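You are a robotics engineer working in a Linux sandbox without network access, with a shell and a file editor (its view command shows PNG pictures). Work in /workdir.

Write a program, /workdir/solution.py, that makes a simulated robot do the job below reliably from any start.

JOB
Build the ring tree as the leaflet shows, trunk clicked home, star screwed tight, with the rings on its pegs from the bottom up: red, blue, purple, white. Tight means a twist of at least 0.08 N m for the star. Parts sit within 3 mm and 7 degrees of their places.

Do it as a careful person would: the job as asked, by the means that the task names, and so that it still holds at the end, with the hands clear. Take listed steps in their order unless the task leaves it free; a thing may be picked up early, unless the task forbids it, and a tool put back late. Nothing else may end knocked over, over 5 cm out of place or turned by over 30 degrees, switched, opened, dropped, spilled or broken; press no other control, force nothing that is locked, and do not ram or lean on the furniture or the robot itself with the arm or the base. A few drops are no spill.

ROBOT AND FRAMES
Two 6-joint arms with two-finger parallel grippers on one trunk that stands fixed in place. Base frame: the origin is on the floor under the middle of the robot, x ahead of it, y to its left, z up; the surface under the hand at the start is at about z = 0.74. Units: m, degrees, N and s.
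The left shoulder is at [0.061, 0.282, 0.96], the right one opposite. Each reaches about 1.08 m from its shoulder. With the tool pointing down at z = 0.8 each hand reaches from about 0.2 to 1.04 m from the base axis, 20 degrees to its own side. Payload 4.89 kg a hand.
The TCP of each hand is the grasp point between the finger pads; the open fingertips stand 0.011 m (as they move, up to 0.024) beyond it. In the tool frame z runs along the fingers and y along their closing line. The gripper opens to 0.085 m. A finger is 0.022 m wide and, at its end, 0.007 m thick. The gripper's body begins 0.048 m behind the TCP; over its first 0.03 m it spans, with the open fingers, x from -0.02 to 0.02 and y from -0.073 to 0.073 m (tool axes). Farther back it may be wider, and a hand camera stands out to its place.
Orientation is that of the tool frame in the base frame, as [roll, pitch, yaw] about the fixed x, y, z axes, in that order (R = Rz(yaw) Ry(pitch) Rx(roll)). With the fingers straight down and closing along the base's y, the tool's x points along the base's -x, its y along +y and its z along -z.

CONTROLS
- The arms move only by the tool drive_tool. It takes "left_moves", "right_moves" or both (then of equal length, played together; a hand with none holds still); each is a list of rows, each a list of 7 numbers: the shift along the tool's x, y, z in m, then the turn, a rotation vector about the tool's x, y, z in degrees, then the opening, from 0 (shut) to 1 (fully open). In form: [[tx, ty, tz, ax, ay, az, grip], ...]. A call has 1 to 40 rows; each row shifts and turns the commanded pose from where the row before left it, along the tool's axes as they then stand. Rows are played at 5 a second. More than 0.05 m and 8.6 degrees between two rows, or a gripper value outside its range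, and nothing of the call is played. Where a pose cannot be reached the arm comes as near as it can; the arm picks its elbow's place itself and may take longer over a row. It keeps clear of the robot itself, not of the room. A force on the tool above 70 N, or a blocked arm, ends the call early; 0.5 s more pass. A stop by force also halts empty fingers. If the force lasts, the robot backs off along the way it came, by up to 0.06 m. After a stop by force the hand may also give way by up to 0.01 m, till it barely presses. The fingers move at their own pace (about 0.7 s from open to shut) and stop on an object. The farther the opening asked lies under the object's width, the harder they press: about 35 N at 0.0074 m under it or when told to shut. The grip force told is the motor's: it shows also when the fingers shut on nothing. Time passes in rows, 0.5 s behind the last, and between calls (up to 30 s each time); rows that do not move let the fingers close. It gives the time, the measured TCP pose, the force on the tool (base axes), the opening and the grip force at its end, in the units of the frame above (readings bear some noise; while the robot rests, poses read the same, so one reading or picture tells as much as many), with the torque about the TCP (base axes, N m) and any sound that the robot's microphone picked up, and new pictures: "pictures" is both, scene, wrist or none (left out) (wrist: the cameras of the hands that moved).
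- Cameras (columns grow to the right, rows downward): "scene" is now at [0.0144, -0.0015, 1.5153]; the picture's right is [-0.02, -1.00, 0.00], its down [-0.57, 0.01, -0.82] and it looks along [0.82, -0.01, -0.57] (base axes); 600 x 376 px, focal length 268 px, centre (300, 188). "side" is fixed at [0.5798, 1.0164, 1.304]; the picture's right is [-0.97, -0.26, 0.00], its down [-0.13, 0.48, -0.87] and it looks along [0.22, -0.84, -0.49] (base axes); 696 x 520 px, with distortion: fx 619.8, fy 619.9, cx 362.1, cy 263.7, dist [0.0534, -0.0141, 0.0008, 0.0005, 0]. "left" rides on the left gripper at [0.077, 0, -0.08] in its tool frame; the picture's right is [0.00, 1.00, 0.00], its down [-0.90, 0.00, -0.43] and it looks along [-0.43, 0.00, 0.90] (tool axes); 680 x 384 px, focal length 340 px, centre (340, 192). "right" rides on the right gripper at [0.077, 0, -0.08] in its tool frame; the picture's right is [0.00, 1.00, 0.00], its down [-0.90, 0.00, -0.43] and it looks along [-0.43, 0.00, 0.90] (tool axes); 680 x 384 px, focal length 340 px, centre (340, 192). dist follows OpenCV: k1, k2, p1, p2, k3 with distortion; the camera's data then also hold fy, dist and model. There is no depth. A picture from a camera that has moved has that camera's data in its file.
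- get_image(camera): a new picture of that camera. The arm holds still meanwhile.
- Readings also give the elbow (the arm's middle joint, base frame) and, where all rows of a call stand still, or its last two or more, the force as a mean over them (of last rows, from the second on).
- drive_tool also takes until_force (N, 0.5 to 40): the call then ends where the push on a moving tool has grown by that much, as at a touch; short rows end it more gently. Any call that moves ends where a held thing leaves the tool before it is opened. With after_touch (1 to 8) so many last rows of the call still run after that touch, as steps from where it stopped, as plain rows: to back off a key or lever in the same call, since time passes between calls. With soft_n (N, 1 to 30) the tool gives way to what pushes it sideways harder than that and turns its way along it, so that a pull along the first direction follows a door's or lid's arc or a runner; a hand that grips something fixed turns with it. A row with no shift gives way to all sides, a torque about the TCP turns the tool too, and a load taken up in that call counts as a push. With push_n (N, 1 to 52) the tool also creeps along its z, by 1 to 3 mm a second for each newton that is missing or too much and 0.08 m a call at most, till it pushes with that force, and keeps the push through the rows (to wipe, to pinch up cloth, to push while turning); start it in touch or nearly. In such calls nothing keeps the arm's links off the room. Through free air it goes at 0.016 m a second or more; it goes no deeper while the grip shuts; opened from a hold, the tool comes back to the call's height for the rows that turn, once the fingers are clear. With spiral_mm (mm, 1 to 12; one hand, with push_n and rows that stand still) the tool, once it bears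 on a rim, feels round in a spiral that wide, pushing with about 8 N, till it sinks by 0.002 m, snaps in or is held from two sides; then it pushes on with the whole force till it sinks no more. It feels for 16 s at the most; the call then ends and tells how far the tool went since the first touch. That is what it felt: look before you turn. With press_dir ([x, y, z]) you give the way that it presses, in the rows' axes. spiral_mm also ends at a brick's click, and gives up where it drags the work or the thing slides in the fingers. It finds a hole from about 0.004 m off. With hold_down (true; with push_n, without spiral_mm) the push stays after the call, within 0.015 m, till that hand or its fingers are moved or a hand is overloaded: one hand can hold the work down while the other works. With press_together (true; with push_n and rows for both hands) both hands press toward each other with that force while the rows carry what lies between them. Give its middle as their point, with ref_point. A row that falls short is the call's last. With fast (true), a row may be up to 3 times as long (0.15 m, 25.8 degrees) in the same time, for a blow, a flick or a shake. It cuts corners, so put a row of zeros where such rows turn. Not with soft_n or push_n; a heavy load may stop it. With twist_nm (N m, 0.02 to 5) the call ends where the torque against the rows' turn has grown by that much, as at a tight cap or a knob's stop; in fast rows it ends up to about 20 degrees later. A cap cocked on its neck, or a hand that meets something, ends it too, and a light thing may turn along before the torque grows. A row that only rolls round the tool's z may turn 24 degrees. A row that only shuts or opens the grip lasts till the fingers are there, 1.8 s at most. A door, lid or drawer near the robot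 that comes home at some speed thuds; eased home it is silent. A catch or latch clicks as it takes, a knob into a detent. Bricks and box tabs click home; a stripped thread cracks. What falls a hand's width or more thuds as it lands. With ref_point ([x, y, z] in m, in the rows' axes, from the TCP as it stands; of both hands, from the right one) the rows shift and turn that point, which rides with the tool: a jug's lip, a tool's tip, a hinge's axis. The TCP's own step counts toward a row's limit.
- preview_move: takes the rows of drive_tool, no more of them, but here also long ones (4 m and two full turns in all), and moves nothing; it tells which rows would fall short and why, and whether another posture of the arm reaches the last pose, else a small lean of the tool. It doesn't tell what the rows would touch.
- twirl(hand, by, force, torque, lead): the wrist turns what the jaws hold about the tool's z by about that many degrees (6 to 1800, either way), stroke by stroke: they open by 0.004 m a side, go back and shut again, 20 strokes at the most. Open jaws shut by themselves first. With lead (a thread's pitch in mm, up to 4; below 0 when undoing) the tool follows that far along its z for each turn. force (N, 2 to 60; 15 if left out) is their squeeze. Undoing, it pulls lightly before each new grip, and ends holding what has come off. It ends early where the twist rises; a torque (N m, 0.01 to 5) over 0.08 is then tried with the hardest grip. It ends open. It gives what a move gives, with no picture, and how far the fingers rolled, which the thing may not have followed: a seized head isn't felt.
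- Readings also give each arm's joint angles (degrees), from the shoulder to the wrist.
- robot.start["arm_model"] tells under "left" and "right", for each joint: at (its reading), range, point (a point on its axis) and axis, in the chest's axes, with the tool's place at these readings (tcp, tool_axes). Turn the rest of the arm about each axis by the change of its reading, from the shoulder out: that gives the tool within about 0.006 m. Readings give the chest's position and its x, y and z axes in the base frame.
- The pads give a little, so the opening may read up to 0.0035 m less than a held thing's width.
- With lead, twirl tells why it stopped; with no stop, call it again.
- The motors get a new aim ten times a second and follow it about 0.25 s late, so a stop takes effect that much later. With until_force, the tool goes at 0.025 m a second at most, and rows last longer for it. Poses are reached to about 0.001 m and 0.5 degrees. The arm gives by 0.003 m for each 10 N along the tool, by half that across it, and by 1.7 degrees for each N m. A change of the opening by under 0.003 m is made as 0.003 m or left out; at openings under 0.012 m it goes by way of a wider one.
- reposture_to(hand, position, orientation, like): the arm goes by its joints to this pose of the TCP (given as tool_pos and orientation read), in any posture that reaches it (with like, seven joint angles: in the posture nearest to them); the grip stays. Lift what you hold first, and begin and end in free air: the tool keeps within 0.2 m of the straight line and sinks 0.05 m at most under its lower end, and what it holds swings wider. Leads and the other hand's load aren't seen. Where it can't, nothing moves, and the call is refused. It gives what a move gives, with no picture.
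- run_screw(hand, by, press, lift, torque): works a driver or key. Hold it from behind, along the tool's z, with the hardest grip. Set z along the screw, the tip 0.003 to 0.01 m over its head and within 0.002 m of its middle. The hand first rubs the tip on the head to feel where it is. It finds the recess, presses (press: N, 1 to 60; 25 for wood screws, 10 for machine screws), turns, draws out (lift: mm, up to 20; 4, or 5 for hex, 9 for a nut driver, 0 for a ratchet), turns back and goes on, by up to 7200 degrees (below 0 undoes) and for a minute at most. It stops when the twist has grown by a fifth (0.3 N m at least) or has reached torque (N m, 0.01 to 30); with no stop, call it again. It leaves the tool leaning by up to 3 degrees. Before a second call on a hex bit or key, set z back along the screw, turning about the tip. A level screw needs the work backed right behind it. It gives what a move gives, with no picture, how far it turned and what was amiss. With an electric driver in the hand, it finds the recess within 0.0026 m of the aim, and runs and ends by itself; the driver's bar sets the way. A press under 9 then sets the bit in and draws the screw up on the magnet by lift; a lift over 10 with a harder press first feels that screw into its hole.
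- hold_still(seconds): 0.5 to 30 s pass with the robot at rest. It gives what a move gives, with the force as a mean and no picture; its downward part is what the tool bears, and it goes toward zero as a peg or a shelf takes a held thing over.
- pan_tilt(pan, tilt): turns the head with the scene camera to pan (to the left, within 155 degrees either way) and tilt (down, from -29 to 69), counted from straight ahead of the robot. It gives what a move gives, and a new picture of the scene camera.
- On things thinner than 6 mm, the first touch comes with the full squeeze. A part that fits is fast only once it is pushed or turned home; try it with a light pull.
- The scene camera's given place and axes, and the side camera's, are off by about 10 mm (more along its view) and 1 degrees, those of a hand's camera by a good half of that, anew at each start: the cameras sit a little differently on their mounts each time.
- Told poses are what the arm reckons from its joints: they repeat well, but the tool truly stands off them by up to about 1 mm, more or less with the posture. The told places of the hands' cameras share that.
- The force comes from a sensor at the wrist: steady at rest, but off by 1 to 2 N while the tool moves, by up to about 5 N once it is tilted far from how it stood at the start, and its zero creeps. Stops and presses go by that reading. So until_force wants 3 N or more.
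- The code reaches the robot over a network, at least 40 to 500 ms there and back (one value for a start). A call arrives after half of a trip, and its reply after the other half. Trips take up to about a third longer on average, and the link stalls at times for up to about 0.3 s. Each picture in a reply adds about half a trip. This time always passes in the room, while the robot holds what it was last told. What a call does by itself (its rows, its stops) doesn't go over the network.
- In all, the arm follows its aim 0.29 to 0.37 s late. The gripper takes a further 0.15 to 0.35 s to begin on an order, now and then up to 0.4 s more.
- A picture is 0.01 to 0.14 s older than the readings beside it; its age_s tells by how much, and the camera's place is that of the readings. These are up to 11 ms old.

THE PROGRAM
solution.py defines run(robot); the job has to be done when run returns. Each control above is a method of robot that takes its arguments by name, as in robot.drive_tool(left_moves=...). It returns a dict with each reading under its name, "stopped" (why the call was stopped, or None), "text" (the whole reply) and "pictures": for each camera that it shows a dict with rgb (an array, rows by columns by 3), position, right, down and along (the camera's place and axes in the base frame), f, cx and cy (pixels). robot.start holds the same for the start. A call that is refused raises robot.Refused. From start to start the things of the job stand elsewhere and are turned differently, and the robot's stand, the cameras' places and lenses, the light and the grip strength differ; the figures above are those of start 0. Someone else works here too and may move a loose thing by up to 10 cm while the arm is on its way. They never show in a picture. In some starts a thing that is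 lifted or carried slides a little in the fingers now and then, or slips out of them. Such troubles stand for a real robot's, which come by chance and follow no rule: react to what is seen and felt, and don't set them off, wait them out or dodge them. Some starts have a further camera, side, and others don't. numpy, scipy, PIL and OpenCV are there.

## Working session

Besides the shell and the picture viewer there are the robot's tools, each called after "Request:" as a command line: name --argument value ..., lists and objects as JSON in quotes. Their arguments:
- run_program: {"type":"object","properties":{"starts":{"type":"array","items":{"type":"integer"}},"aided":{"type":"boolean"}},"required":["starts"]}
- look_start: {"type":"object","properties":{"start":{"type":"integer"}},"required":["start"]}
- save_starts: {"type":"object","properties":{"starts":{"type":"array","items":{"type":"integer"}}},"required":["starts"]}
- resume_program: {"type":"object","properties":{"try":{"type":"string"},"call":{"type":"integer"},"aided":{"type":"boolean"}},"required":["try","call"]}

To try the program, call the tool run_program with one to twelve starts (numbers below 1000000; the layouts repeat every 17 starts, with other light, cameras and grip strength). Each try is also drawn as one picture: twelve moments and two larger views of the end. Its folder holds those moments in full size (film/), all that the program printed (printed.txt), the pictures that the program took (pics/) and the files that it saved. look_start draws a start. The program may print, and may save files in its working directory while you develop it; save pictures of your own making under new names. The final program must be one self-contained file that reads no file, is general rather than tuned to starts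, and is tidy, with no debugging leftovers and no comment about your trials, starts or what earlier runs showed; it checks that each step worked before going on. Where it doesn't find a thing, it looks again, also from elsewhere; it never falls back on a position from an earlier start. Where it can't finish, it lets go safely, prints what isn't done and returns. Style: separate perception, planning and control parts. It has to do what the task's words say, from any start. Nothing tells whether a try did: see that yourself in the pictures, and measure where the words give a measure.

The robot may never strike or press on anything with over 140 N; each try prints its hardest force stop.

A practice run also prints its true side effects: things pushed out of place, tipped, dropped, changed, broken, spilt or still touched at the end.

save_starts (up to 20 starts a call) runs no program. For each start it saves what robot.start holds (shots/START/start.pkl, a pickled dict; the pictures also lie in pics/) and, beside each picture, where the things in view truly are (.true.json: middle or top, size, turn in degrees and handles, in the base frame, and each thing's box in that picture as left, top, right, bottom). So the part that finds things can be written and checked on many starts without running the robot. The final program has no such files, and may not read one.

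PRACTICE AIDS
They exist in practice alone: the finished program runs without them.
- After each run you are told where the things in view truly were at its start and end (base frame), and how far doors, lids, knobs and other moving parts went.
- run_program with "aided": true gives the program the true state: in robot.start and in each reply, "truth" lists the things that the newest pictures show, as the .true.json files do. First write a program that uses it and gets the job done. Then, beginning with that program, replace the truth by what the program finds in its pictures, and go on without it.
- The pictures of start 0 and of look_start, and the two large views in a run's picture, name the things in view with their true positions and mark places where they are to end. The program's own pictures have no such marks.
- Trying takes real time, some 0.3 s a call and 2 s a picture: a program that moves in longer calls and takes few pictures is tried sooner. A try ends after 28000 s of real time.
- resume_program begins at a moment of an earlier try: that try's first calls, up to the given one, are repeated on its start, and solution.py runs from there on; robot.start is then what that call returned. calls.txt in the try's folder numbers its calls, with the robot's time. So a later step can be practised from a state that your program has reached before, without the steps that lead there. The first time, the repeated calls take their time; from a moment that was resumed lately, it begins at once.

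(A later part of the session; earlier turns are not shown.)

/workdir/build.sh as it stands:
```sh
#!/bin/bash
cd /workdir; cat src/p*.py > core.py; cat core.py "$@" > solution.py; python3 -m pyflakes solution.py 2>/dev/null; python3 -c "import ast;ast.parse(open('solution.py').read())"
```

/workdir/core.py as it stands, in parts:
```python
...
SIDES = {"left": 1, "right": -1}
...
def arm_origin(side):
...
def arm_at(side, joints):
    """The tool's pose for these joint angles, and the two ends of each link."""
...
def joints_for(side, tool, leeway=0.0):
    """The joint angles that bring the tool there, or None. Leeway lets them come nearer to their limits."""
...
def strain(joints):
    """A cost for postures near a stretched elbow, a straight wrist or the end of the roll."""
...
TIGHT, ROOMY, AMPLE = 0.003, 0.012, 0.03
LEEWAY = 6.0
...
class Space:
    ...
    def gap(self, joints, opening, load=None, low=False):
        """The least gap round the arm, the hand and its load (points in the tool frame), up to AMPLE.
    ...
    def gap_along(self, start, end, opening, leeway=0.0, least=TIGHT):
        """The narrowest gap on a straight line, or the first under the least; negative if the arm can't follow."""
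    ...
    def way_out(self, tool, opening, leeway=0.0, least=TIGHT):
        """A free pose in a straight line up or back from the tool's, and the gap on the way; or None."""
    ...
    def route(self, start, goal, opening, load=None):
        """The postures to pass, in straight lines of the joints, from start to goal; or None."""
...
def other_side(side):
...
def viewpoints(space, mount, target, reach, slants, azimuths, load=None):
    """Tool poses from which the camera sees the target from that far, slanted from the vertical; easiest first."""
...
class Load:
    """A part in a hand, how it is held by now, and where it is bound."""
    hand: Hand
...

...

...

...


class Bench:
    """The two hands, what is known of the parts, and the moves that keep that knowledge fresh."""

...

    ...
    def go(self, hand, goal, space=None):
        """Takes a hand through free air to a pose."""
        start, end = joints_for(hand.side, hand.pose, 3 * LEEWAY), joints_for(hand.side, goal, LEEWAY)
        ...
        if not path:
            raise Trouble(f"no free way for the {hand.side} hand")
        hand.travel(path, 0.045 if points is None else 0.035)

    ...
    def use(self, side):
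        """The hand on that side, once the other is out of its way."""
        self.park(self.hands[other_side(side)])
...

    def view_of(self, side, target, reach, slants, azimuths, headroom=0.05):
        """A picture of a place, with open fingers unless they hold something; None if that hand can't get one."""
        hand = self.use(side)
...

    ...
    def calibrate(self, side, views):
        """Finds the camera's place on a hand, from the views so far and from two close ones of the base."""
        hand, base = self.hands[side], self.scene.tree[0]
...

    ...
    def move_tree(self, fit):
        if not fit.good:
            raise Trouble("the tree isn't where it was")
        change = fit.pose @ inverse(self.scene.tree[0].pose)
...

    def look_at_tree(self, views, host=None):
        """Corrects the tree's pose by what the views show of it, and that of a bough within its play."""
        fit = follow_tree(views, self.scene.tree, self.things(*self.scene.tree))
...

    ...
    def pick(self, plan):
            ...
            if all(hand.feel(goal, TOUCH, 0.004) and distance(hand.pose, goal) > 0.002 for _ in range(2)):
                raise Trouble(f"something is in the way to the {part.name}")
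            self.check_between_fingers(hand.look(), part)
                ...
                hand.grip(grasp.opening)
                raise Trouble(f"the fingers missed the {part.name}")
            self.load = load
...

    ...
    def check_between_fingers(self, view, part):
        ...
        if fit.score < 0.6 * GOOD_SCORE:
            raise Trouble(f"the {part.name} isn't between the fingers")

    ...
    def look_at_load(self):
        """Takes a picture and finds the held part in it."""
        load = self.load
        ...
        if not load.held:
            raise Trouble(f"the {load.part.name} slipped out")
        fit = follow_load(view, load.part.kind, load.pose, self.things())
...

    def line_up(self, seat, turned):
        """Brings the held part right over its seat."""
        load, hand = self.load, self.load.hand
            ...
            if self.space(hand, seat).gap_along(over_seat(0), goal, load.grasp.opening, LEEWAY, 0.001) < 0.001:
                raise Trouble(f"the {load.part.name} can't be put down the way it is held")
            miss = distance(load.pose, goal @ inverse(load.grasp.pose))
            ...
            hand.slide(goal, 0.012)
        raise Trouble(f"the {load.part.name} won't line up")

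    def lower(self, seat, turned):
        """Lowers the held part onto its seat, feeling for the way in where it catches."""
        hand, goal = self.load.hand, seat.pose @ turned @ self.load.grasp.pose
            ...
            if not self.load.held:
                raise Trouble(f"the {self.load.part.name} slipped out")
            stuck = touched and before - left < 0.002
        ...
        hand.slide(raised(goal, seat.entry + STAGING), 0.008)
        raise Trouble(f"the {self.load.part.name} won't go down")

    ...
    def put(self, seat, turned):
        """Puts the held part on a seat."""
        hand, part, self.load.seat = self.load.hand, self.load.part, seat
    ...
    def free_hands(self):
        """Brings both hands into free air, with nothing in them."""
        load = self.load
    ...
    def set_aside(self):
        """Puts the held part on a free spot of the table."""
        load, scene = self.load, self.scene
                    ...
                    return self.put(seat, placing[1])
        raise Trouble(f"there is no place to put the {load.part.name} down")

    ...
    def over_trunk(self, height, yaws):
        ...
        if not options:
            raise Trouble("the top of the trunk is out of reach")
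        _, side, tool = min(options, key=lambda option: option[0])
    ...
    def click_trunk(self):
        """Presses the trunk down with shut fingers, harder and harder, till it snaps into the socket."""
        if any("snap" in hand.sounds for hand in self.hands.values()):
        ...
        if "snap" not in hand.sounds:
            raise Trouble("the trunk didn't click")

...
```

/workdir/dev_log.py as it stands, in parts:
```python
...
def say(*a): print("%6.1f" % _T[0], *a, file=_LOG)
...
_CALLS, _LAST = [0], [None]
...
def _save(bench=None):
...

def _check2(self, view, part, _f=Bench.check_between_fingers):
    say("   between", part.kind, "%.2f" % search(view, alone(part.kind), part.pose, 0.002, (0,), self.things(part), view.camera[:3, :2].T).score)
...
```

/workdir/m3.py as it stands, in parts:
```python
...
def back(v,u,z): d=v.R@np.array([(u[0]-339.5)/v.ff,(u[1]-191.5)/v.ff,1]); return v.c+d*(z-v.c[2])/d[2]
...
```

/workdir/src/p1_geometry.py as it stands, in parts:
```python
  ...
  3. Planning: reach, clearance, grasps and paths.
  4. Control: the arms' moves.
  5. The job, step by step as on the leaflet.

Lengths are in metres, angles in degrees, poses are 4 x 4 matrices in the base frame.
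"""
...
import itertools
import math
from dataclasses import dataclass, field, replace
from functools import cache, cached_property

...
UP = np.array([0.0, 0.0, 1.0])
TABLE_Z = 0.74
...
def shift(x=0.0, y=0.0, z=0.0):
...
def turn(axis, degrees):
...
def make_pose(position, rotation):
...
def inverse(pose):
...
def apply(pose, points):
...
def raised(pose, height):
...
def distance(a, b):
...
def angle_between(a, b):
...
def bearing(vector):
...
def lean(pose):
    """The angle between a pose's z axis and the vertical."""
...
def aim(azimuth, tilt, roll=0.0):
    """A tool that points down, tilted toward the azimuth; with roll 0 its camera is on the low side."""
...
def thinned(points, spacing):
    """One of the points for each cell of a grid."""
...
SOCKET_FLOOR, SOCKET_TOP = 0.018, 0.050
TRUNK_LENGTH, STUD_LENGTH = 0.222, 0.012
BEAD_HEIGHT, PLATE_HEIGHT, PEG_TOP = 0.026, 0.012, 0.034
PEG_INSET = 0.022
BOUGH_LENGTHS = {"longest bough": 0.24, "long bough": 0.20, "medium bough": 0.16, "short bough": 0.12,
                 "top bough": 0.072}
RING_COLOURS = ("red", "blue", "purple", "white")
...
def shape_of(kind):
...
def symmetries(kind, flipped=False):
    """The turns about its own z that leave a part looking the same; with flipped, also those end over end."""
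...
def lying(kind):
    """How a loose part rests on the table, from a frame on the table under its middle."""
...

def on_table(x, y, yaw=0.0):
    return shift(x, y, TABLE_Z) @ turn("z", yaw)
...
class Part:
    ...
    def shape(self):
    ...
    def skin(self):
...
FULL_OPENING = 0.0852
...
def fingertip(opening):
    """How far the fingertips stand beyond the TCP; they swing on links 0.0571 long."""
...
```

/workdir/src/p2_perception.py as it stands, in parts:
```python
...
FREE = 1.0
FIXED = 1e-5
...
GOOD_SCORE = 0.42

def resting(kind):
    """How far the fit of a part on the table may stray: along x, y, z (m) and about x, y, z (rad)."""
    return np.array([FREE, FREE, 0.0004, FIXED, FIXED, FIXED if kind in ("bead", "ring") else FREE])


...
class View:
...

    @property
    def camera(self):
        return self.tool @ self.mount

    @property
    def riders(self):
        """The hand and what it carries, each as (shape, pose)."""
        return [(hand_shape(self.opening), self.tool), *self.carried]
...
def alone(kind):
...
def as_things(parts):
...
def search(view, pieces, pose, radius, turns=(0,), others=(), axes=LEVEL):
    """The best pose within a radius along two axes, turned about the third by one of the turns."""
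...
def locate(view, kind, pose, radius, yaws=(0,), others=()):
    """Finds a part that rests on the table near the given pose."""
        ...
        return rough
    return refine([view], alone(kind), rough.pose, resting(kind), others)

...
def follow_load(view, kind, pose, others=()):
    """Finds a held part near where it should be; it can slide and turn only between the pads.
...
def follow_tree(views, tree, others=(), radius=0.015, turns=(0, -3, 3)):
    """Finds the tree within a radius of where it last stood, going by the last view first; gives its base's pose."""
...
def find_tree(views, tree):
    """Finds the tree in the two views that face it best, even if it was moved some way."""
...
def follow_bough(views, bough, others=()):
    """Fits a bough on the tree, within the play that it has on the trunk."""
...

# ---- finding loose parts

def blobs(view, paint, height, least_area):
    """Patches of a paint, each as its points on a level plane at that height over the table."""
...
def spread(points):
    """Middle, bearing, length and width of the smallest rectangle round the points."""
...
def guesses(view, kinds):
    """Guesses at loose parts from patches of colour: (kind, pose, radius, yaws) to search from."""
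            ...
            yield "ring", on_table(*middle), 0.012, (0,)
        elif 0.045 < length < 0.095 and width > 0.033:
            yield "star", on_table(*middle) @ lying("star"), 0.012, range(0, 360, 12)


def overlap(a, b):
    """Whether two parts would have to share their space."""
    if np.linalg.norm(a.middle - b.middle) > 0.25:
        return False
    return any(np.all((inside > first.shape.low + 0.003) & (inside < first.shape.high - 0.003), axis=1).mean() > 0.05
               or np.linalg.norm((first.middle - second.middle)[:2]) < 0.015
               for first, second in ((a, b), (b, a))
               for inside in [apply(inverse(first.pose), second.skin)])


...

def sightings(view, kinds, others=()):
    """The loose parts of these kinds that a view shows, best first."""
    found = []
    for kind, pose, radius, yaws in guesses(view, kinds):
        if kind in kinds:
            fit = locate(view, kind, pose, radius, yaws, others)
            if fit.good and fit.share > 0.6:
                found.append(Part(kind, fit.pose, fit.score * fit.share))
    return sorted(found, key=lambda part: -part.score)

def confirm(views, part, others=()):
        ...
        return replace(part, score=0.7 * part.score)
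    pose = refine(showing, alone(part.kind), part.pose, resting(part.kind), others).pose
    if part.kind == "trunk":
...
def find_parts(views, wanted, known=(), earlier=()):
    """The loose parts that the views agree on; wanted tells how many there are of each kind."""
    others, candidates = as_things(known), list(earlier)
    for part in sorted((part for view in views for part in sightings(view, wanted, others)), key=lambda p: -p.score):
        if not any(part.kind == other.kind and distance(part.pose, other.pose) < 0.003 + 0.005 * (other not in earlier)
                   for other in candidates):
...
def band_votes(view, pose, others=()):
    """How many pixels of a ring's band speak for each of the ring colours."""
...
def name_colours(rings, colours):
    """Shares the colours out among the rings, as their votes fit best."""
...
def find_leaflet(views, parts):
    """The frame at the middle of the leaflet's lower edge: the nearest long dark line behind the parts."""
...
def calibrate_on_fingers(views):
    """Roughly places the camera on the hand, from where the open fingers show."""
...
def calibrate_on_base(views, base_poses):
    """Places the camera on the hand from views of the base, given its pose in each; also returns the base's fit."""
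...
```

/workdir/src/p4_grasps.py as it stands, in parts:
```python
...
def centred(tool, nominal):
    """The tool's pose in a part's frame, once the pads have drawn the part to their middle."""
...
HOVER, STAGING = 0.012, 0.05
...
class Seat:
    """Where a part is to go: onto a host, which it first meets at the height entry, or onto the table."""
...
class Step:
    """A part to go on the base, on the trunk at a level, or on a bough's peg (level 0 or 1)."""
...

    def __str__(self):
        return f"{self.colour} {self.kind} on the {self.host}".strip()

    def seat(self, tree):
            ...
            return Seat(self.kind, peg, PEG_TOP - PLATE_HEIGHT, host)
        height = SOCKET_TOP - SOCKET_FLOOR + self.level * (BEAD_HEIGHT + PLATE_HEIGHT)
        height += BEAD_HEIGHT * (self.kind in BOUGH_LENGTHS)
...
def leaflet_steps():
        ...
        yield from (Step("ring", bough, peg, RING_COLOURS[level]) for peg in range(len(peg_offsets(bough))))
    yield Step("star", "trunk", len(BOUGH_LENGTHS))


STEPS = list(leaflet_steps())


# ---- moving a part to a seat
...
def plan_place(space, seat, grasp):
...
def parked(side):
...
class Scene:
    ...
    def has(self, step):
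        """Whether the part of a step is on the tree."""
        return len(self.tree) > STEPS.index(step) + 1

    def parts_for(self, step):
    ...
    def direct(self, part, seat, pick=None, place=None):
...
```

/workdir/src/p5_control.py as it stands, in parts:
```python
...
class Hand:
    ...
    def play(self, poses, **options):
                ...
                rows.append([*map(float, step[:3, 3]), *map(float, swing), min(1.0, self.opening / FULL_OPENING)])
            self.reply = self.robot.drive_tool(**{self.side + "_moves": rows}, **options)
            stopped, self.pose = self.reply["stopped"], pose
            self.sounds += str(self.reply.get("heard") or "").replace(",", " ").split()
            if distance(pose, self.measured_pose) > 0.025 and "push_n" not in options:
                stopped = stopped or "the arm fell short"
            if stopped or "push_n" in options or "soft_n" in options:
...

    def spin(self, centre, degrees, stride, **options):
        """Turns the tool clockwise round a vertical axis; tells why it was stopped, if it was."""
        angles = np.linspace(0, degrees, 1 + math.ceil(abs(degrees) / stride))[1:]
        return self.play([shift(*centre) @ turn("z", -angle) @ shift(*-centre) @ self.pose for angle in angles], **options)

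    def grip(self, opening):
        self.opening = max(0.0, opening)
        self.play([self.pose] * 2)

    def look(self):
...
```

```bash
cd /workdir && cat show.py t13.py t14.py t15.py | head -120; tail -30 runs/017_start1/printed.txt; ls runs/017_start1 | head -60
```

```text
"""show.py RUN first last [scale] : overlays of the logged fits"""
import sys,pickle
from core import *
from dbg import *; from montage import montage
def views(d):
    V,F=pickle.load(open(d+'/fits.pkl','rb'))
    def get(n,mount=None):
        v=View.__new__(View); v.__dict__.update(V[n]); v.rgb=cv2.imread(f'{d}/v{n:03d}.png')[...,::-1].copy(); v.carried=[]
        if mount is not None: v.mount=mount
        return v
    return get,F,len(V)
if __name__=='__main__':
    get,F,N=views(sys.argv[1]); ids=eval(sys.argv[2]); S=float(sys.argv[3]) if len(sys.argv)>3 else 1; out=[]
    for n in ids:
        if n>=N: continue
        last={}
        for name,vs,pieces,before,pose,score in F:
            if vs[-1][0]==n and name!='follow_host': last[name]=(vs[-1][1],pieces,pose,score)
        v=get(n); o=[]
        for name,(m,pieces,pose,score) in last.items():
            v.mount=m; o.append(Outline(v,[(shape_of(k),p) for k,p in pieces],pose))
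        out.append(overlay(v,o,S,text=f'{n} '+' '.join(f'{k[-4:]}={x[3]:.2f}' for k,x in last.items())))
    montage(out,int(sys.argv[4]) if len(sys.argv)>4 else 3,'v/a.png')
from show import *
np.set_printoptions(precision=1,suppress=True,linewidth=200,floatmode='fixed')
for run in sys.argv[1:]:
    get,F,N=views(run); prev=None
    for name,vs,pieces,before,pose,score in F:
        if name=='locate': prev=(vs[0][0]+1,pose); first=None; continue
        if name!='follow_load': continue
        kind=pieces[0][0]; n=vs[0][0]; v=get(n)
        todo=[]
        if first is None:
            first=inverse(v.tool)@before; todo.append(get(prev[0])); print(kind,'tilt %.0f'%(180-lean(v.tool)))
        for w in todo+[v]:
            start=w.tool@first
            f0=judge([w],alone(kind),start)
            f=refine([w],alone(kind),start,np.array([0.004, 0.0003, 0.004, 0.003, 0.03, 0.003]),(),w.tool,(6,4,3,2,1.5))
            c=centre_of(alone(kind)); d=w.tool[:3,:3].T@(apply(f.pose,c)-apply(start,c))*1000
            r=w.tool[:3,:3].T@Rotation.from_matrix(f.pose[:3,:3]@start[:3,:3].T).as_rotvec(degrees=True)
            ray=unit(apply(inverse(w.tool),apply(start,c))-w.mount[:3,3])
            tr=''
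            if getattr(w,'truth',None):
                t=min(w.truth,key=lambda t:np.linalg.norm(t['centre']-apply(start,c))); e=t['centre']-apply(start,c)
                if np.linalg.norm(e)<.02: tr='truth %s'%(w.tool[:3,:3].T@e*1000)
            print('   v%d'%w.number,'snug %.2f->%.2f'%(f0.snug,f.snug),'d',d,'along %.1f'%(d@ray),'r',r,tr)
from show import *
np.set_printoptions(precision=1,suppress=True,linewidth=200,floatmode='fixed')
for run in sys.argv[1:]:
    get,F,N=views(run); prev=None
    for name,vs,pieces,before,pose,score in F:
        if name=='locate': first=None; continue
        if name!='follow_load': continue
        kind=pieces[0][0]; w=get(vs[0][0])
        if first is None: first=cur=inverse(w.tool)@before; print('\n',kind,end=': ')
        f=follow_load(w,kind,w.tool@cur); cur=inverse(w.tool)@f.pose
        c=centre_of(alone(kind)); d=(apply(cur,c)-apply(first,c))*1000
        print('v%d %.2f'%(w.number,f.snug),d[[0,2]],'%.1f'%Rotation.from_matrix(cur[:3,:3]@first[:3,:3].T).as_rotvec(degrees=True)[1],end=' | ')
# presence scores on seats: after (retreat view) and before (staging view)
from show import *
np.set_printoptions(precision=2,suppress=True,linewidth=200,floatmode='fixed')
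for run in sys.argv[1:]:
    get,F,N=views(run); count=1; lastviews=[]
    for name,vs,pieces,before,pose,score in F:
        if name!='follow_tree': continue
        if len(pieces)>count:
            count=len(pieces); kind,place=pieces[-1]; P=pose@place
            others=[(shape_of(k),pose@p) for k,p in pieces[:-1]]
            row=[]
            for n in (vs[-1][0],*lastviews[:1]):
                v=get(n); o=Outline(v,alone(kind),P,others)
                f=search(v,alone(kind),P,0.0015,(0,),others,v.camera[:3,:2].T) if len(o.points) else Fit(P,0,0)
                row.append('v%d sc %.2f share %.2f n %d'%(n,f.score,f.share,len(o.points))+(' %s'%band_votes(v,f.pose,others) if kind=='ring' else ''))
            print(kind,' | '.join(row))
        lastviews=[n for n,_ in vs]
calls.txt
film
film.png
fits.pkl
log.txt
pics
printed.txt
s496.pkl
solution.py
v000.png
v001.png
v002.png
v003.png
v004.png
v005.png
v006.png
v007.png
v008.png
v009.png
v010.png
v011.png
v012.png
v013.png
v014.png
v015.png
v016.png
v017.png
v018.png
v019.png
v020.png
v021.png
v022.png
v023.png
v024.png
v025.png
v026.png
v027.png
v028.png
v029.png
```

```bash
cd /workdir && grep  "play" runs/016_start1/log.txt | sed -n 1,75p | cut -c1-190 | sed 's/stop: None//; s/   */ /g'; python3 show.py runs/017_start1 "[3,4,5,6,12,16]" 1 3
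```

```text
1202.8 play l 11 {'until_force': 6.0} off [-0.4 0.7 -0.7] z 0.0547 F [ 0.3 -0.7 0.8] Tz 0.010 j6 54 w 0.0272 
1205.0 play l 2 {} off [-0.2 0. 0.1] z 0.0544 F [-0.4 -0.2 0.8] Tz 0.020 j6 55 w 0.01 
1219.2 play l 18 {'until_force': 4} stop: row 13 (left hand): TOUCH off [-0.8 -0. 7.7] z 0.3017 F [ 0.4 -0.9 0.8] Tz 0.010 j6 2 w 0.01 
1221.0 play l 3 {'push_n': 4, 'twist_nm': 0.14} off [ 0.2 0. -0.1] z 0.3013 F [-0.2 -0.2 4.7] Tz 0.040 j6 -29 w 0.01 
1222.5 play l 3 {'push_n': 4, 'twist_nm': 0.14} off [ 0. 0.1 -0.1] z 0.3012 F [ 0.4 -0.5 3. ] Tz 0.020 j6 -58 w 0.01 
1223.9 play l 3 {'push_n': 4, 'twist_nm': 0.14} off [-0.1 0.1 -0.1] z 0.3011 F [ 0.7 -0.2 3.3] Tz 0.030 j6 -88 w 0.01 
1226.3 play l 2 {} off [ 0.2 0.1 -1.7] z 0.2997 F [-0.4 -0.3 0.6] Tz 0.010 j6 -88 w 0.07 
1231.5 play l 2 {} off [0.1 0. 0.1] z 0.2999 F [ 0. -0.8 0.9] Tz 0.000 j6 92 w 0.01 
1232.9 play l 3 {'push_n': 4, 'twist_nm': 0.14} off [ 0.3 -0. -0.1] z 0.2997 F [3. 0. 4.7] Tz 0.040 j6 46 w 0.01 
1234.3 play l 3 {'push_n': 4, 'twist_nm': 0.14} off [ 0.5 -0.1 -0.1] z 0.2996 F [ 2.3 -0.5 5.1] Tz 0.020 j6 2 w 0.01 
1235.7 play l 3 {'push_n': 4, 'twist_nm': 0.14} off [ 0.4 0. -0.1] z 0.2995 F [ 3.5 -0.2 1.8] Tz 0.040 j6 -44 w 0.01 
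1237.4 play l 3 {'push_n': 4, 'twist_nm': 0.14} off [-0.3 -0.2 -0.1] z 0.2994 F [ 3.8 -1.6 4.6] Tz 0.030 j6 -88 w 0.01 
```

View /workdir/v/a.png

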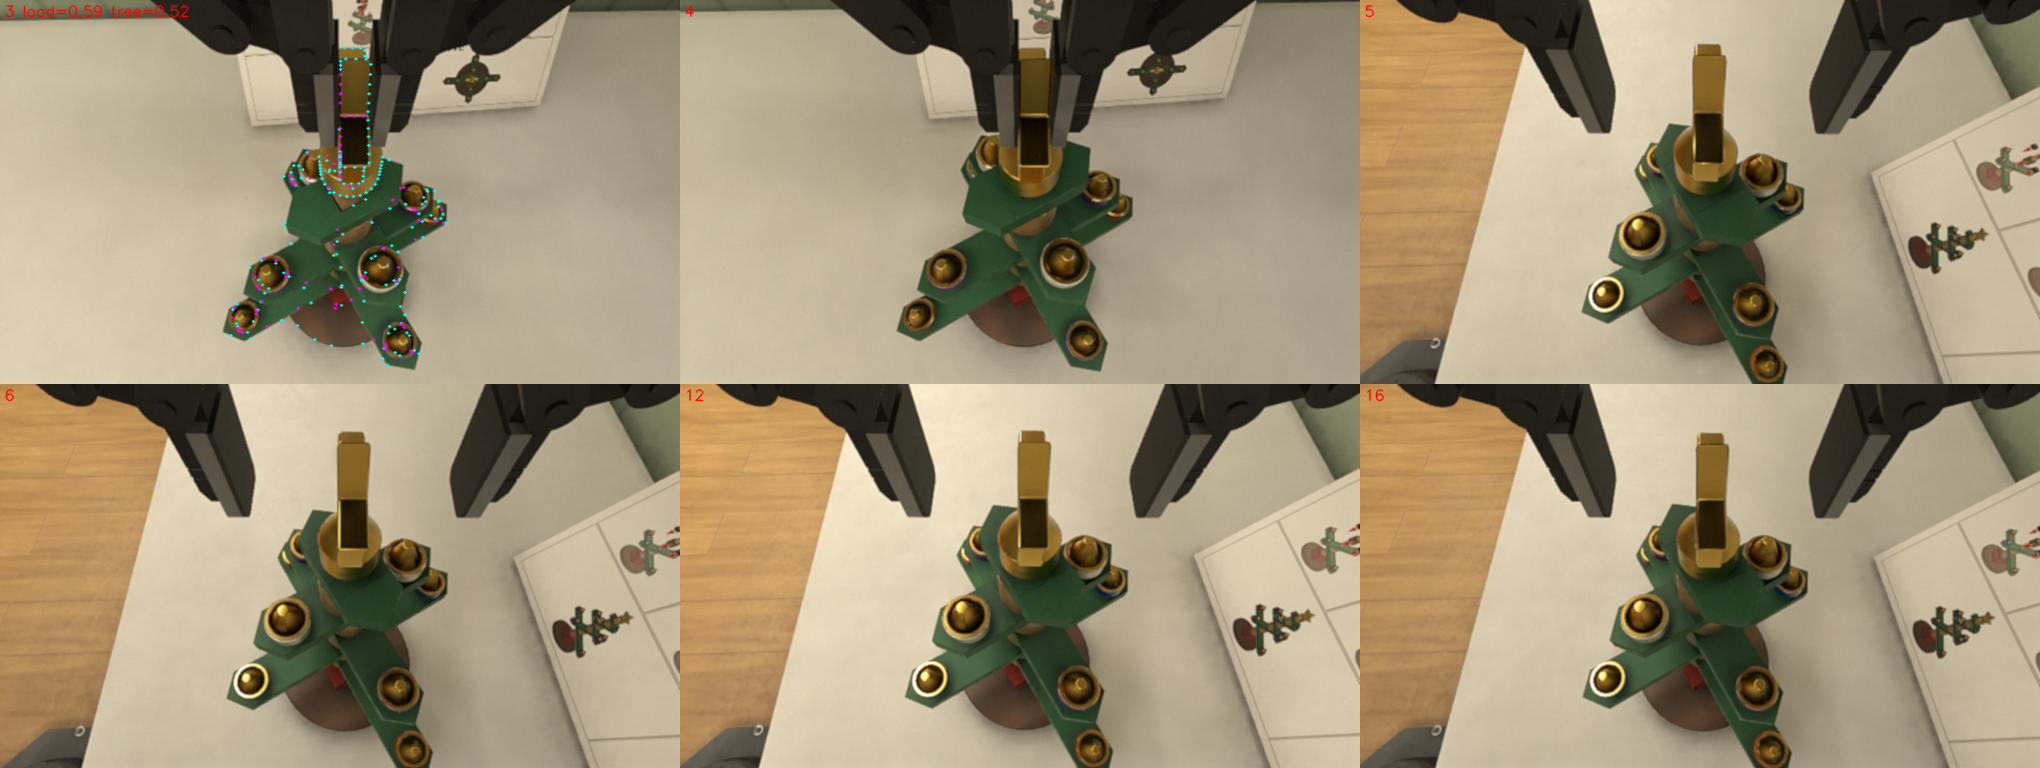

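```bash
cd /workdir && python3 - <<'EOF'
import re
def sub(path, old, new, count=1):
    s = open(path).read()
    assert s.count(old) >= 1, (path, old)
    assert count != 1 or s.count(old) == 1, (path, old, s.count(old))
    open(path, 'w').write(s.replace(old, new))

# ---------------- geometry
p = 'src/p1_geometry.py'
sub(p, '''  4. Control: the arms' moves.
  5. The job, step by step as on the leaflet.
''', '''  4. Control: the arms' moves.
  5. Skills: looking, picking, placing, pressing and screwing.
  6. The job, step by step as on the leaflet.
''')
sub(p, "TRUNK_LENGTH, STUD_LENGTH = 0.222, 0.012\n", "TRUNK_LENGTH, STUD_LENGTH = 0.222, 0.012\nTHREAD_LENGTH, THREAD_PITCH = 0.007, 0.001\n")
sub(p, '''def on_table(x, y, yaw=0.0):''', '''def upset(kind):
    """The other ways in which a part can come to rest, from the same frame."""
    if kind in ("bead", "ring"):
        radius, _, height = shape_of(kind).high
        return [shift(-height / 2, 0, radius) @ turn("y", 90)]
    return [np.eye(4)] if kind == "star" else []


def on_table(x, y, yaw=0.0):''')

# ---------------- perception
p = 'src/p2_perception.py'
sub(p, '''def resting(kind):
    """How far the fit of a part on the table may stray: along x, y, z (m) and about x, y, z (rad)."""
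    return np.array([FREE, FREE, 0.0004, FIXED, FIXED, FIXED if kind in ("bead", "ring") else FREE])
''', '''def resting(kind, pose):
    """How far the fit of a part on the table may stray: along x, y, z (m) and about x, y, z (rad)."""
    return np.array([FREE, FREE, 0.0004, FIXED, FIXED, FIXED if kind in ("bead", "ring") and lean(pose) < 1 else FREE])
''')
sub(p, "rough.pose, resting(kind), others)", "rough.pose, resting(kind, pose), others)")
sub(p, "resting(part.kind), others)", "resting(part.kind, part.pose), others)")
sub(p, '''# ---- finding loose parts
''', '''def presence(view, kind, pose, others=()):
    """How well a view bears out that a part is at this pose, give or take a little."""
    return search(view, alone(kind), pose, 0.0015, (0,), others, view.camera[:3, :2].T).score


# ---- finding loose parts
''')
sub(p, '''        elif 0.045 < length < 0.095 and width > 0.033:
            yield "star", on_table(*middle) @ lying("star"), 0.012, range(0, 360, 12)
''', '''        elif 0.045 < length < 0.095 and width > 0.033:
            yield "star", on_table(*middle) @ lying("star"), 0.012, range(0, 360, 12)


def upset_guesses(view):
    """The like for parts that don't rest in the usual way."""
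    for kind, paint, height, least_area, longest in (("bead", "wood", 0.016, 2.5e-4, 0.07), ("ring", "gold", 0.012, 2e-5, 0.045),
                                                     ("star", "gold", 0.028, 2.5e-4, 0.11)):
        for points in blobs(view, paint, height, least_area):
            middle, _, length, _ = spread(points)
            if 0.012 < length < longest:
                yield from ((kind, on_table(*middle) @ rest, 0.012, range(0, 180, 15)) for rest in upset(kind))
''')
sub(p, '''def sightings(view, kinds, others=()):
    """The loose parts of these kinds that a view shows, best first."""
    found = []
    for kind, pose, radius, yaws in guesses(view, kinds):
        if kind in kinds:
            fit = locate(view, kind, pose, radius, yaws, others)
            if fit.good and fit.share > 0.6:
                found.append(Part(kind, fit.pose, fit.score * fit.share))
''', '''def sightings(view, kinds, others=(), any_way_up=False):
    """The loose parts of these kinds that a view shows, best first."""
    found = []
    for kind, pose, radius, yaws in [*guesses(view, kinds), *(upset_guesses(view) if any_way_up else ())]:
        if kind in kinds and not any(part.score > 0.7 and overlap(part, Part(kind, pose)) for part in found):
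            fit = locate(view, kind, pose, radius, yaws, others)
            if fit.good and fit.share > 0.6:
                found.append(Part(kind, fit.pose, fit.score * fit.share))
''')
sub(p, '''    for part in sorted((part for view in views for part in sightings(view, wanted, others)), key=lambda p: -p.score):
''', '''    seen = [part for view in views for part in sightings(view, wanted, others, any_way_up=bool(known))]
    for part in sorted(seen, key=lambda part: -part.score):
''')

# ---------------- grasps
p = 'src/p4_grasps.py'
sub(p, '''        height = SOCKET_TOP - SOCKET_FLOOR + self.level''', '''        if self.kind == "star":
            return Seat(self.kind, shift(z=TRUNK_LENGTH + THREAD_LENGTH), STUD_LENGTH - THREAD_LENGTH, host)
        height = SOCKET_TOP - SOCKET_FLOOR + self.level''')
sub(p, '''    yield Step("star", "trunk", len(BOUGH_LENGTHS))''', '''    yield Step("star", "trunk")''')
sub(p, '''        return len(self.tree) > STEPS.index(step) + 1
''', '''        return any(part.kind == step.host for part in self.tree) and any(
            part.kind == step.kind and distance(part.pose, step.seat(self.tree).pose) < 0.015 for part in self.tree)

    def wanted(self):
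        """How many parts of each kind aren't on the tree yet."""
        return KIT - Counter(part.kind for part in self.tree)

    def name_rings(self):
        colours = Counter(RING_COLOURS * 2) - Counter(part.colour for part in self.tree)
        name_colours([part for part in self.loose if part.kind == "ring"], list(colours.elements()))
''')
sub(p, '''STEPS = list(leaflet_steps())
''', '''STEPS = list(leaflet_steps())
KIT = Counter(["base", *(step.kind for step in STEPS)])
''')
sub('src/p1_geometry.py', "import math\n", "import math\nfrom collections import Counter\n")

# ---------------- control
p = 'src/p5_control.py'
sub(p, '''            self.reply = self.robot.drive_tool(**{self.side + "_moves": rows}, **options)
''', '''            try:
                self.reply = self.robot.drive_tool(**{self.side + "_moves": rows}, **options)
            except self.robot.Refused as refusal:
                raise Trouble(f"a move of the {self.side} hand was refused: {refusal}") from refusal
''')
sub(p, '''    def spin(self, centre, degrees, stride, **options):
        """Turns the tool clockwise round a vertical axis; tells why it was stopped, if it was."""
        angles = np.linspace(0, degrees, 1 + math.ceil(abs(degrees) / stride))[1:]
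        return self.play([shift(*centre) @ turn("z", -angle) @ shift(*-centre) @ self.pose for angle in angles], **options)
''', '''    def spin(self, centre, degrees, stride, **options):
        """Turns the tool clockwise round a vertical axis; tells why it was stopped, if it was."""
        angles = np.linspace(0, degrees, 1 + math.ceil(abs(degrees) / stride))[1:]
        return self.play([shift(*centre) @ turn("z", -angle) @ shift(*-centre) @ self.pose for angle in angles], **options)

    def roll_to(self, angle):
        """How far the tool, pointing down, turns clockwise till the wrist stands that far past its middle."""
        return angle + SIDES[self.side] * self.joints[5]
''')
EOF
cat > src/p6_bench.py <<'EOF'


# ======================================================================================
# 5. Skills: looking, picking, placing, pressing and screwing
# ======================================================================================

SURVEY = {"left": [(0.66, 0.5, 30), (0.89, 0.5, 42), (0.89, 0.24, 42), (0.66, 0.24, 30)],
          "right": [(0.66, 0.02, 30), (0.89, 0.02, 42), (0.89, -0.24, 42), (0.66, -0.24, 30)]}
TOUCH = 6.0
PRESENT = 0.3
TIGHT_TWIST = 0.24


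class Moved(Trouble):
    """A part was found, but not as the plan had it."""


@dataclass
class Load:
    """A part in a hand, how it is held by now, and where it is bound."""
    hand: Hand
    part: Part
    grasp: Grasp
    seat: Seat

    @property
    def pose(self):
        return self.hand.pose @ inverse(self.grasp.pose)

    @property
    def points(self):
        return apply(inverse(self.grasp.pose), thinned(self.part.shape.skin, 0.006))

    @property
    def held(self):
        return self.grasp.width - 0.005 < self.hand.width < self.grasp.width + 0.003


class Bench:
    """The two hands, what is known of the parts, and the moves that keep that knowledge fresh."""

    def __init__(self, robot):
        self.hands = {side: Hand(robot, side) for side in SIDES}
        self.scene = Scene([], [], on_table(1.2, 0), None)
        self.load = None
        self.swings = itertools.cycle((0, 30, -30))

    def things(self, *without):
        carried = [self.load.part] if self.load else []
        return as_things(part for part in self.scene.tree + self.scene.loose if part not in (*without, *carried))

    def space(self, hand, seat=None):
        return self.scene.space(hand.side, self.load and self.load.part, seat, self.hands[other_side(hand.side)].joints)

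    # ---- getting about

    def go(self, hand, goal, space=None):
        """Takes a hand through free air to a pose."""
        start, end = joints_for(hand.side, hand.pose, 3 * LEEWAY), joints_for(hand.side, goal, LEEWAY)
        points = self.load.points if self.load and self.load.hand is hand else None
        path = end is not None and (space or self.space(hand)).route(
            hand.joints if start is None else start, end, max(hand.opening, hand.width), points)
        if not path:
            raise Trouble(f"no free way for the {hand.side} hand")
        hand.travel(path, 0.045 if points is None else 0.035)

    def park(self, hand):
        if np.abs(hand.joints - parked(hand.side)).max() > 3:
            self.go(hand, arm_at(hand.side, parked(hand.side))[0])

    def use(self, side):
        """The hand on that side, once the other is out of its way."""
        self.park(self.hands[other_side(side)])
        return self.hands[side]

    def view_of(self, side, target, reach, slants, azimuths, headroom=0.05):
        """A picture of a place, with open fingers unless they hold something; None if that hand can't get one."""
        hand = self.use(side)
        space = self.space(hand)
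        space.floor += headroom
        tools = viewpoints(space, hand.mount, target, reach, slants, azimuths, self.load and self.load.points)
        if not tools:
            return None
        if not self.load and space.gap(hand.joints, FULL_OPENING) > TIGHT:
            hand.opening = FULL_OPENING
        self.go(hand, tools[0], space)
        return self.look_at_load() if self.load else hand.look()

    def views_round(self, side, target, reach):
        """Pictures of a place from one direction after another, by that hand first."""
        for side in (side, other_side(side)):
            for swing in (0, 50, -50):
                facing = bearing(target - arm_origin(side)) + swing
                view = self.view_of(side, target, reach, [45, 35, 55, 25], [facing, facing - 15, facing + 15])
                if view:
                    yield view

    # ---- looking the table over

    def overview(self, side, swing):
        views = [self.view_of(side, (x, y, TABLE_Z), 0.37, [slant, slant + 10, slant - 10],
                              [swing, swing - 30, swing + 30] if self.scene.tree else [swing], 0.09)
                 for x, y, slant in SURVEY[side]]
        return [view for view in views if view]

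    def calibrate(self, side, views):
        """Finds the camera's place on a hand, from the views so far and from two close ones of the base."""
        hand, base = self.hands[side], self.scene.tree[0]
        facing = bearing(base.middle - arm_origin(side))
        for slants, swings in (([25, 35, 50, 60], (-30, -15)), ([55, 45], (30, 15))):
            view = self.view_of(side, base.middle, 0.24, slants, [facing + swing for swing in swings])
            views += [view] if view else []
        seen = [(view, found[0].pose) for view in views for found in [sightings(view, ["base"])] if found]
        if seen:
            hand.mount, _ = calibrate_on_base(*zip(*seen))
        for view in views:
            view.mount = hand.mount

    def first_survey(self):
        """Finds the base, the leaflet and the parts, and calibrates the hands' cameras on the way."""
        scene, views = self.scene, {side: [] for side in SIDES}
        for swing in itertools.islice(self.swings, 3):
            for side in SIDES:
                views[side] += self.overview(side, swing)
                self.hands[side].mount = calibrate_on_fingers(views[side])
            self.take_stock(views["left"] + views["right"])
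            leaflet = find_leaflet(views["left"] + views["right"], scene.loose) if scene.loose else None
            if scene.tree and leaflet is not None:
                break
        if not (scene.tree and scene.loose):
            raise Trouble("the kit isn't in sight")
        behind = max(part.skin[:, 0].max() for part in scene.tree + scene.loose) + 0.03
        scene.leaflet = on_table(behind, scene.tree[0].middle[1]) if leaflet is None else leaflet
        for side in ("right", "left"):
            self.calibrate(side, views[side])
        self.take_stock(views["left"] + views["right"])
        if len(scene.loose) < scene.wanted().total():
            self.survey()
        scene.area = ConvexHull(np.concatenate([part.skin[:, :2] for part in scene.tree + scene.loose]))

    def take_stock(self, views):
        parts = find_parts(views, KIT)
        self.scene.tree = [part for part in parts if part.kind == "base"]
        self.scene.loose = [part for part in parts if part.kind != "base"]
        self.scene.name_rings()

    def survey(self):
        """Looks the table over again, twice if a part is missing, and finds the tree and the loose parts anew."""
        scene, views = self.scene, []
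        for swing in itertools.islice(self.swings, 2):
            views += self.overview("left", swing) + self.overview("right", swing)
            self.move_tree(find_tree(views, scene.tree))
            scene.loose = find_parts(views, scene.wanted(), scene.tree, scene.loose)
            scene.name_rings()
            if len(scene.loose) == scene.wanted().total():
                break

    def move_tree(self, fit):
        if not fit.good:
            raise Trouble("the tree isn't where it was")
        change = fit.pose @ inverse(self.scene.tree[0].pose)
        for part in self.scene.tree:
            part.pose = change @ part.pose

    def look_at_tree(self, views, host=None):
        """Corrects the tree's pose by what the views show of it, and that of a bough within its play."""
        fit = follow_tree(views, self.scene.tree, self.things(*self.scene.tree))
        if fit.edges >= 30:
            self.move_tree(fit)
        if host and host.kind in BOUGH_LENGTHS:
            host.pose = follow_bough(views, host, self.things(host)).pose

    def view_showing(self, part, side, views):
        """A view that bears out a part's pose: one of those given, or else a new one from near by; or None."""
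        for view in itertools.chain(views, itertools.islice(self.views_round(side, part.middle, 0.22), 3)):
            if presence(view, part.kind, part.pose, self.things(part)) > PRESENT:
                return view
        return None

    # ---- picking up

    def pick(self, plan):
        hand, part, grasp = self.use(plan.side), plan.part, plan.grasp
        hand.opening = grasp.opening
        self.go(hand, plan.approach)
        self.look_before_grasp(hand.look(), part)
        above, goal = hand.pose, part.pose @ plan.twin @ grasp.pose
        try:
            if all(hand.feel(goal, TOUCH, 0.004) and distance(hand.pose, goal) > 0.002 for _ in range(2)):
                raise Trouble(f"something is in the way to the {part.name}")
            if presence(hand.look(), part.kind, part.pose, self.things(part)) < 0.6 * GOOD_SCORE:
                raise Trouble(f"the {part.name} isn't between the fingers")
            held_at = centred(inverse(part.pose @ plan.twin) @ hand.pose, grasp.pose)
            load = Load(hand, part, replace(grasp, pose=held_at), plan.seat)
            hand.grip(grasp.width - 0.01)
            if not load.held:
                hand.grip(grasp.opening)
                raise Trouble(f"the fingers missed the {part.name}")
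            self.load = load
        finally:
            hand.slide(above)

    def look_before_grasp(self, view, part):
        others, name = self.things(part), part.name
        fit = locate(view, part.kind, part.pose, 0.008, (0,), others)
        if not fit.good:
            raise Trouble(f"the {name} isn't where it was")
        strayed = np.linalg.norm(apply(fit.pose, part.shape.skin) - part.skin, axis=1).max()
        part.pose = fit.pose
        if part.kind == "ring":
            part.colour_votes = part.colour_votes + 3 * band_votes(view, part.pose, others)
            self.scene.name_rings()
        if strayed > 0.006 or part.name != name:
            raise Moved(f"the {name} has moved")

    # ---- putting down

    def look_at_load(self):
        """Takes a picture and finds the held part in it."""
        load = self.load
        view = load.hand.look()
        if not load.held:
            raise Trouble(f"the {load.part.name} slipped out")
        fit = follow_load(view, load.part.kind, load.pose, self.things())
        if fit.good:
            load.grasp = replace(load.grasp, pose=inverse(fit.pose) @ view.tool)
        view.carried = [(load.part.shape, load.pose)]
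        return view

    def line_up(self, seat, turned):
        """Brings the held part right over its seat."""
        load, hand = self.load, self.load.hand

        def over_seat(height):
            return raised(seat.pose @ turned @ load.grasp.pose, height)

        if seat.kind == "trunk" and seat.host:
            facing = bearing(over_seat(0)[:3, 2])
            view = self.view_of(hand.side, seat.host.middle, 0.26, [45, 35, 55], [facing, facing - 25, facing + 25], 0)
            if view:
                self.look_at_tree([view])
        self.go(hand, over_seat(seat.entry + STAGING))
        views = []
        for _ in range(6):
            views.append(self.look_at_load())
            if seat.host:
                self.look_at_tree(views[:1] + views[1:][-1:], seat.host)
            goal = over_seat(seat.entry + HOVER)
            if self.space(hand, seat).gap_along(over_seat(0), goal, load.grasp.opening, LEEWAY, 0.001) < 0.001:
                raise Trouble(f"the {load.part.name} can't be put down the way it is held")
            miss = distance(load.pose, goal @ inverse(load.grasp.pose))
            if miss < (0.0009 if seat.host else 0.003) and angle_between(hand.pose, goal) < (0.8 if seat.host else 2):
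                return
            hand.slide(goal, 0.012)
        raise Trouble(f"the {load.part.name} won't line up")

    def lower(self, seat, turned):
        """Lowers the held part onto its seat, feeling for the way in where it catches."""
        hand, goal = self.load.hand, seat.pose @ turned @ self.load.grasp.pose
        threaded, force = max(0.0, seat.entry - 0.016), TOUCH
        for _ in range(8):
            before = hand.height - goal[2, 3]
            if before > threaded + 0.002:
                touched = hand.feel(raised(goal, threaded - 0.001), force, min(0.02, seat.entry + 0.005))
            else:
                touched = hand.feel(raised(goal, -0.001), force, 0.007)
            left = hand.height - goal[2, 3]
            if not self.load.held:
                raise Trouble(f"the {self.load.part.name} slipped out")
            stuck = touched and before - left < 0.002
            if left < (0.007 if stuck and not seat.screws else 0.0028):
                return
            if stuck and (not seat.host or force > 2 * TOUCH):
                break
            if stuck and (left < threaded + 0.003 or force == TOUCH):
                force += 4
            elif stuck:
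                hand.press(10, 1, spiral_mm=4)
                goal = raised(hand.pose, goal[2, 3] - hand.height)
        hand.slide(raised(goal, seat.entry + STAGING), 0.008)
        raise Trouble(f"the {self.load.part.name} won't go down")

    def release(self):
        """Opens the fingers and draws the hand back. The part counts as on the tree once it is seen on its seat."""
        load, self.load = self.load, None
        part, hand, seat = load.part, load.hand, load.seat
        part.pose = min((seat.pose @ turned for turned in seat.turns), key=lambda pose: angle_between(pose, load.pose))
        hand.grip(load.grasp.opening)
        self.back_off(hand)
        if seat.host:
            view = self.view_showing(part, hand.side, [hand.look()])
            if not view:
                raise Trouble(f"the {part.name} isn't on its seat")
            self.scene.loose.remove(part)
            self.scene.tree.append(part)
            part.pose = part.pose if seat.screws else seat.pose
            self.look_at_tree([view], part)

    def back_off(self, hand):
        way = self.space(hand).way_out(hand.pose, hand.opening, LEEWAY, least=0.0005)
        hand.slide(way[0] if way else raised(hand.pose, 0.07))

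    def put(self, seat, turned):
        """Puts the held part on a seat."""
        self.load.seat = seat
        self.line_up(seat, turned)
        self.lower(seat, turned)
        if seat.screws:
            self.screw_stroke(self.load.hand, self.load.pose[:3, 3])
        self.release()

    def carry_out(self, plan):
        self.pick(plan)
        self.put(plan.seat, plan.turned)

    # ---- after trouble

    def free_hands(self):
        """Brings both hands into free air, with nothing in them."""
        load = self.load
        if load and not load.held:
            if load.seat.host and np.linalg.norm((load.pose - load.seat.pose)[:2, 3]) < 0.03:
                with suppress(Trouble):
                    self.release()
            else:
                self.load = None
                load.hand.grip(load.grasp.opening)
        for hand in self.hands.values():
            if self.space(hand).gap(hand.joints, hand.opening) < ROOMY:
                self.back_off(hand)
        if self.load:
            self.set_aside()

    def set_aside(self):
        """Puts the held part on a free spot of the table."""
        load, scene = self.load, self.scene
        self.look_at_load()
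        space = self.space(load.hand)
        for rest in (lying(load.part.kind), *upset(load.part.kind)):
            for pose in itertools.islice(scene.free_places(load.part, rest, scene.tree), 80):
                seat = Seat(load.part.kind, pose)
                placing = plan_place(space, seat, load.grasp)
                if placing:
                    return self.put(seat, placing[1])
        raise Trouble(f"there is no place to put the {load.part.name} down")

    def withdraw(self):
        """Lets go of anything held, where need be on whatever lies under it, and takes both hands clear."""
        with suppress(Trouble):
            self.free_hands()
        with suppress(Trouble):
            if self.load:
                load, self.load = self.load, None
                load.hand.feel(raised(load.hand.pose, TABLE_Z - apply(load.hand.pose, load.points)[:, 2].min()), TOUCH)
                load.hand.grip(load.grasp.opening)
                self.back_off(load.hand)
        for hand in self.hands.values():
            with suppress(Trouble):
                self.park(hand)

    # ---- the trunk and the star

    def hover_over_trunk(self, tools, opening):
        """Takes the hand that gets there best to over one of the poses, given in the trunk's frame."""
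        trunk, options = self.scene.tree[1], []
        for side, tool in itertools.product(SIDES, tools):
            joints = joints_for(side, raised(trunk.pose @ tool, 0.03), LEEWAY)
            if joints is not None and self.space(self.hands[side]).gap(joints, opening) > TIGHT:
                options.append((strain(joints), side, tool))
        if not options:
            raise Trouble("the top of the trunk is out of reach")
        _, side, tool = min(options, key=lambda option: option[0])
        hand = self.use(side)
        hand.opening = opening
        self.go(hand, raised(trunk.pose @ tool, 0.03))
        self.look_at_tree([hand.look()])
        return hand, trunk.pose @ tool

    def click_trunk(self):
        """Presses the trunk down with shut fingers, harder and harder, till it snaps into the socket."""
        if any("snap" in hand.sounds for hand in self.hands.values()):
            return
        top = shift(z=TRUNK_LENGTH + STUD_LENGTH + fingertip(0))
        hand, tool = self.hover_over_trunk([top @ aim(yaw, 0) for yaw in range(0, 360, 15)], 0.0)
        hand.slide(raised(tool, 0.01))
        if hand.feel(raised(tool, -0.004), 4, 0.014):
            for force in (20, 30, 40, 48, 52):
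                if "snap" not in hand.sounds:
                    hand.press(force, 2)
        hand.slide(raised(tool, 0.03))
        if "snap" not in hand.sounds:
            raise Trouble("the trunk didn't click")

    @staticmethod
    def screw_stroke(hand, centre):
        """Turns the held star clockwise by up to half a turn; tells whether it has come tight."""
        idle = hand.torque[2]
        if hand.roll_to(90) < 5 or not hand.spin(centre, hand.roll_to(90), 5, push_n=4, twist_nm=0.1):
            return False
        for _ in range(20):
            hand.spin(centre, 1.5, 1)
            if hand.torque[2] - idle > TIGHT_TWIST:
                return True
        return False

    def tighten_star(self):
        """Screws the star down, half a turn at a time, till the twist shows that it is tight."""
        trunk, star, opening = self.scene.tree[1], self.part_on_tree("star"), 0.07
        grasp = next(grasp for grasp in STEPS[-1].seat(self.scene.tree).grasps)
        hand, tool = self.hover_over_trunk(
            [inverse(trunk.pose) @ star.pose @ twin @ grasp.pose for twin in symmetries("star")], opening)
        for _ in range(round(3 * THREAD_LENGTH / THREAD_PITCH)):
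            hand.slide(tool, 0.008)
            hand.grip(0)
            held = abs(hand.width - grasp.width) < 0.003
            tight = held and self.screw_stroke(hand, star.pose[:3, 3])
            sunk = np.clip(tool[2, 3] - hand.height, 0, min(THREAD_PITCH, max(0, star.pose[2, 3] - SOCKET_FLOOR - TRUNK_LENGTH - TABLE_Z)))
            star.pose = make_pose(star.pose[:3, 3] - sunk * UP, (hand.pose @ inverse(grasp.pose))[:3, :3])
            hand.grip(opening)
            if tight or not held:
                break
            hand.spin(star.pose[:3, 3], -180, 23)
            tool = star.pose @ turn("z", 180) @ grasp.pose
        self.back_off(hand)
        if not tight:
            raise Trouble("the star won't come tight")

    def part_on_tree(self, kind):
        return next(part for part in self.scene.tree if part.kind == kind)
EOF
cat > src/p7_job.py <<'EOF'


# ======================================================================================
# 6. The job
# ======================================================================================

class Job:
    """Works through the leaflet, and gets back on track after trouble."""

    MOST_TRIES = 12

    def __init__(self, robot):
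        self.bench = Bench(robot)
        self.scene = self.bench.scene
        self.done = set()

    def build(self):
        self.bench.first_survey()
        self.persist(self.prepare)
        for _ in range(3):
            for step in STEPS:
                if step not in self.done:
                    self.persist(self.advance, step)
                    self.done.add(step)
            self.persist(self.inspect)
            if len(self.done) == len(STEPS):
                return
        raise Trouble("parts don't stay on the tree")

    def persist(self, action, *arguments):
        """Repeats an action till it tells that it is done, and looks things over anew after each trouble."""
        unsure, reason = False, "it took too many moves"
        for _ in range(self.MOST_TRIES):
            try:
                if unsure:
                    self.bench.free_hands()
                    self.bench.survey()
                unsure = False
                if action(*arguments):
                    return
            except Trouble as trouble:
                unsure, reason = not isinstance(trouble, Moved), str(trouble)
        raise Trouble(reason)

    def prepare(self):
        """Makes one move toward having the base and all parts where the hands can work; tells when they are."""
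        base, site = self.scene.tree[0], self.scene.site()
        if site is None:
            raise Trouble("there is no place to build the tree")
        plan = self.scene.timely_move(site)
        if plan is None and distance(site, base.pose) < 0.001:
            base.pose = site
            return True
        plan = plan or self.scene.direct(base, Seat("base", site))
        if plan is None:
            raise Trouble("the base can't be brought within reach")
        self.bench.carry_out(plan)
        return False

    def advance(self, step):
        """Makes one move toward a step; tells when it is done."""
        if not self.scene.has(step):
            plan = self.scene.plan(step)
            if plan is None:
                raise Trouble(f"no {step.name} was found within reach")
            self.bench.carry_out(plan)
            if plan.seat.host is None:
                return False
        if step.kind == "trunk":
            self.bench.click_trunk()
        if step.kind == "star":
            self.bench.tighten_star()
        return True

    def inspect(self):
        """Looks whether the rings and the star are still on the tree, and takes back the steps of any that aren't."""
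        bench, tree = self.bench, self.scene.tree
        side = min(SIDES, key=lambda side: np.linalg.norm(tree[0].middle - arm_origin(side)))
        views = list(itertools.islice(bench.views_round(side, tree[1].middle, 0.34), 3))
        if views:
            bench.look_at_tree(views)
        lost = [part for part in tree if part.kind in ("ring", "star") and not bench.view_showing(part, side, views)]
        if lost:
            self.scene.tree = [part for part in tree if part not in lost]
            self.done = {step for step in self.done if self.scene.has(step)}
            bench.survey()
        return True


def run(robot):
    job = Job(robot)
    try:
        job.build()
        print("The ring tree is built, its trunk clicked home and its star tight.")
    except Trouble as trouble:
        print(f"Stopped because {trouble}. Not done:", "; ".join(str(step) for step in STEPS if step not in job.done))
    finally:
        job.bench.withdraw()
EOF
python3 - <<'EOF'
def sub(path, old, new):
    s = open(path).read()
    assert s.count(old) == 1, (path, old, s.count(old))
    open(path, 'w').write(s.replace(old, new))
sub('/workdir/src/p1_geometry.py', "from dataclasses import", "from contextlib import suppress\nfrom dataclasses import")
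sub('/workdir/src/p4_grasps.py', '''    def __str__(self):
        return f"{self.colour} {self.kind} on the {self.host}".strip()
''', '''    @property
    def name(self):
        return f"{self.colour} {self.kind}".strip()

    def __str__(self):
        return f"{self.name} on the {self.host}"
''')
s = open('/workdir/dev_log.py').read()
i = s.index("def _check2")
s = s[:i] + '''_presence = presence
def presence(view, kind, pose, others=()):
    r = _presence(view, kind, pose, others)
    say("   presence", kind, "v%d" % view.number, "%.2f" % r, band_votes(view, pose, others).round(1) if kind == "ring" else "")
    return r
_run = run
def run(robot):
    t0 = _time.process_time()
    try:
        _run(robot)
    except Exception:
        say(_tb.format_exc()); print("CRASH")
    say("END cpu %.0f calls %d" % (_time.process_time() - t0, _CALLS[0]))
    _save()
'''
open('/workdir/dev_log.py', 'w').write(s)
EOF
cd /workdir && ./build.sh dev_log.py; python3 --version
```

```text
Python 3.13.15
```

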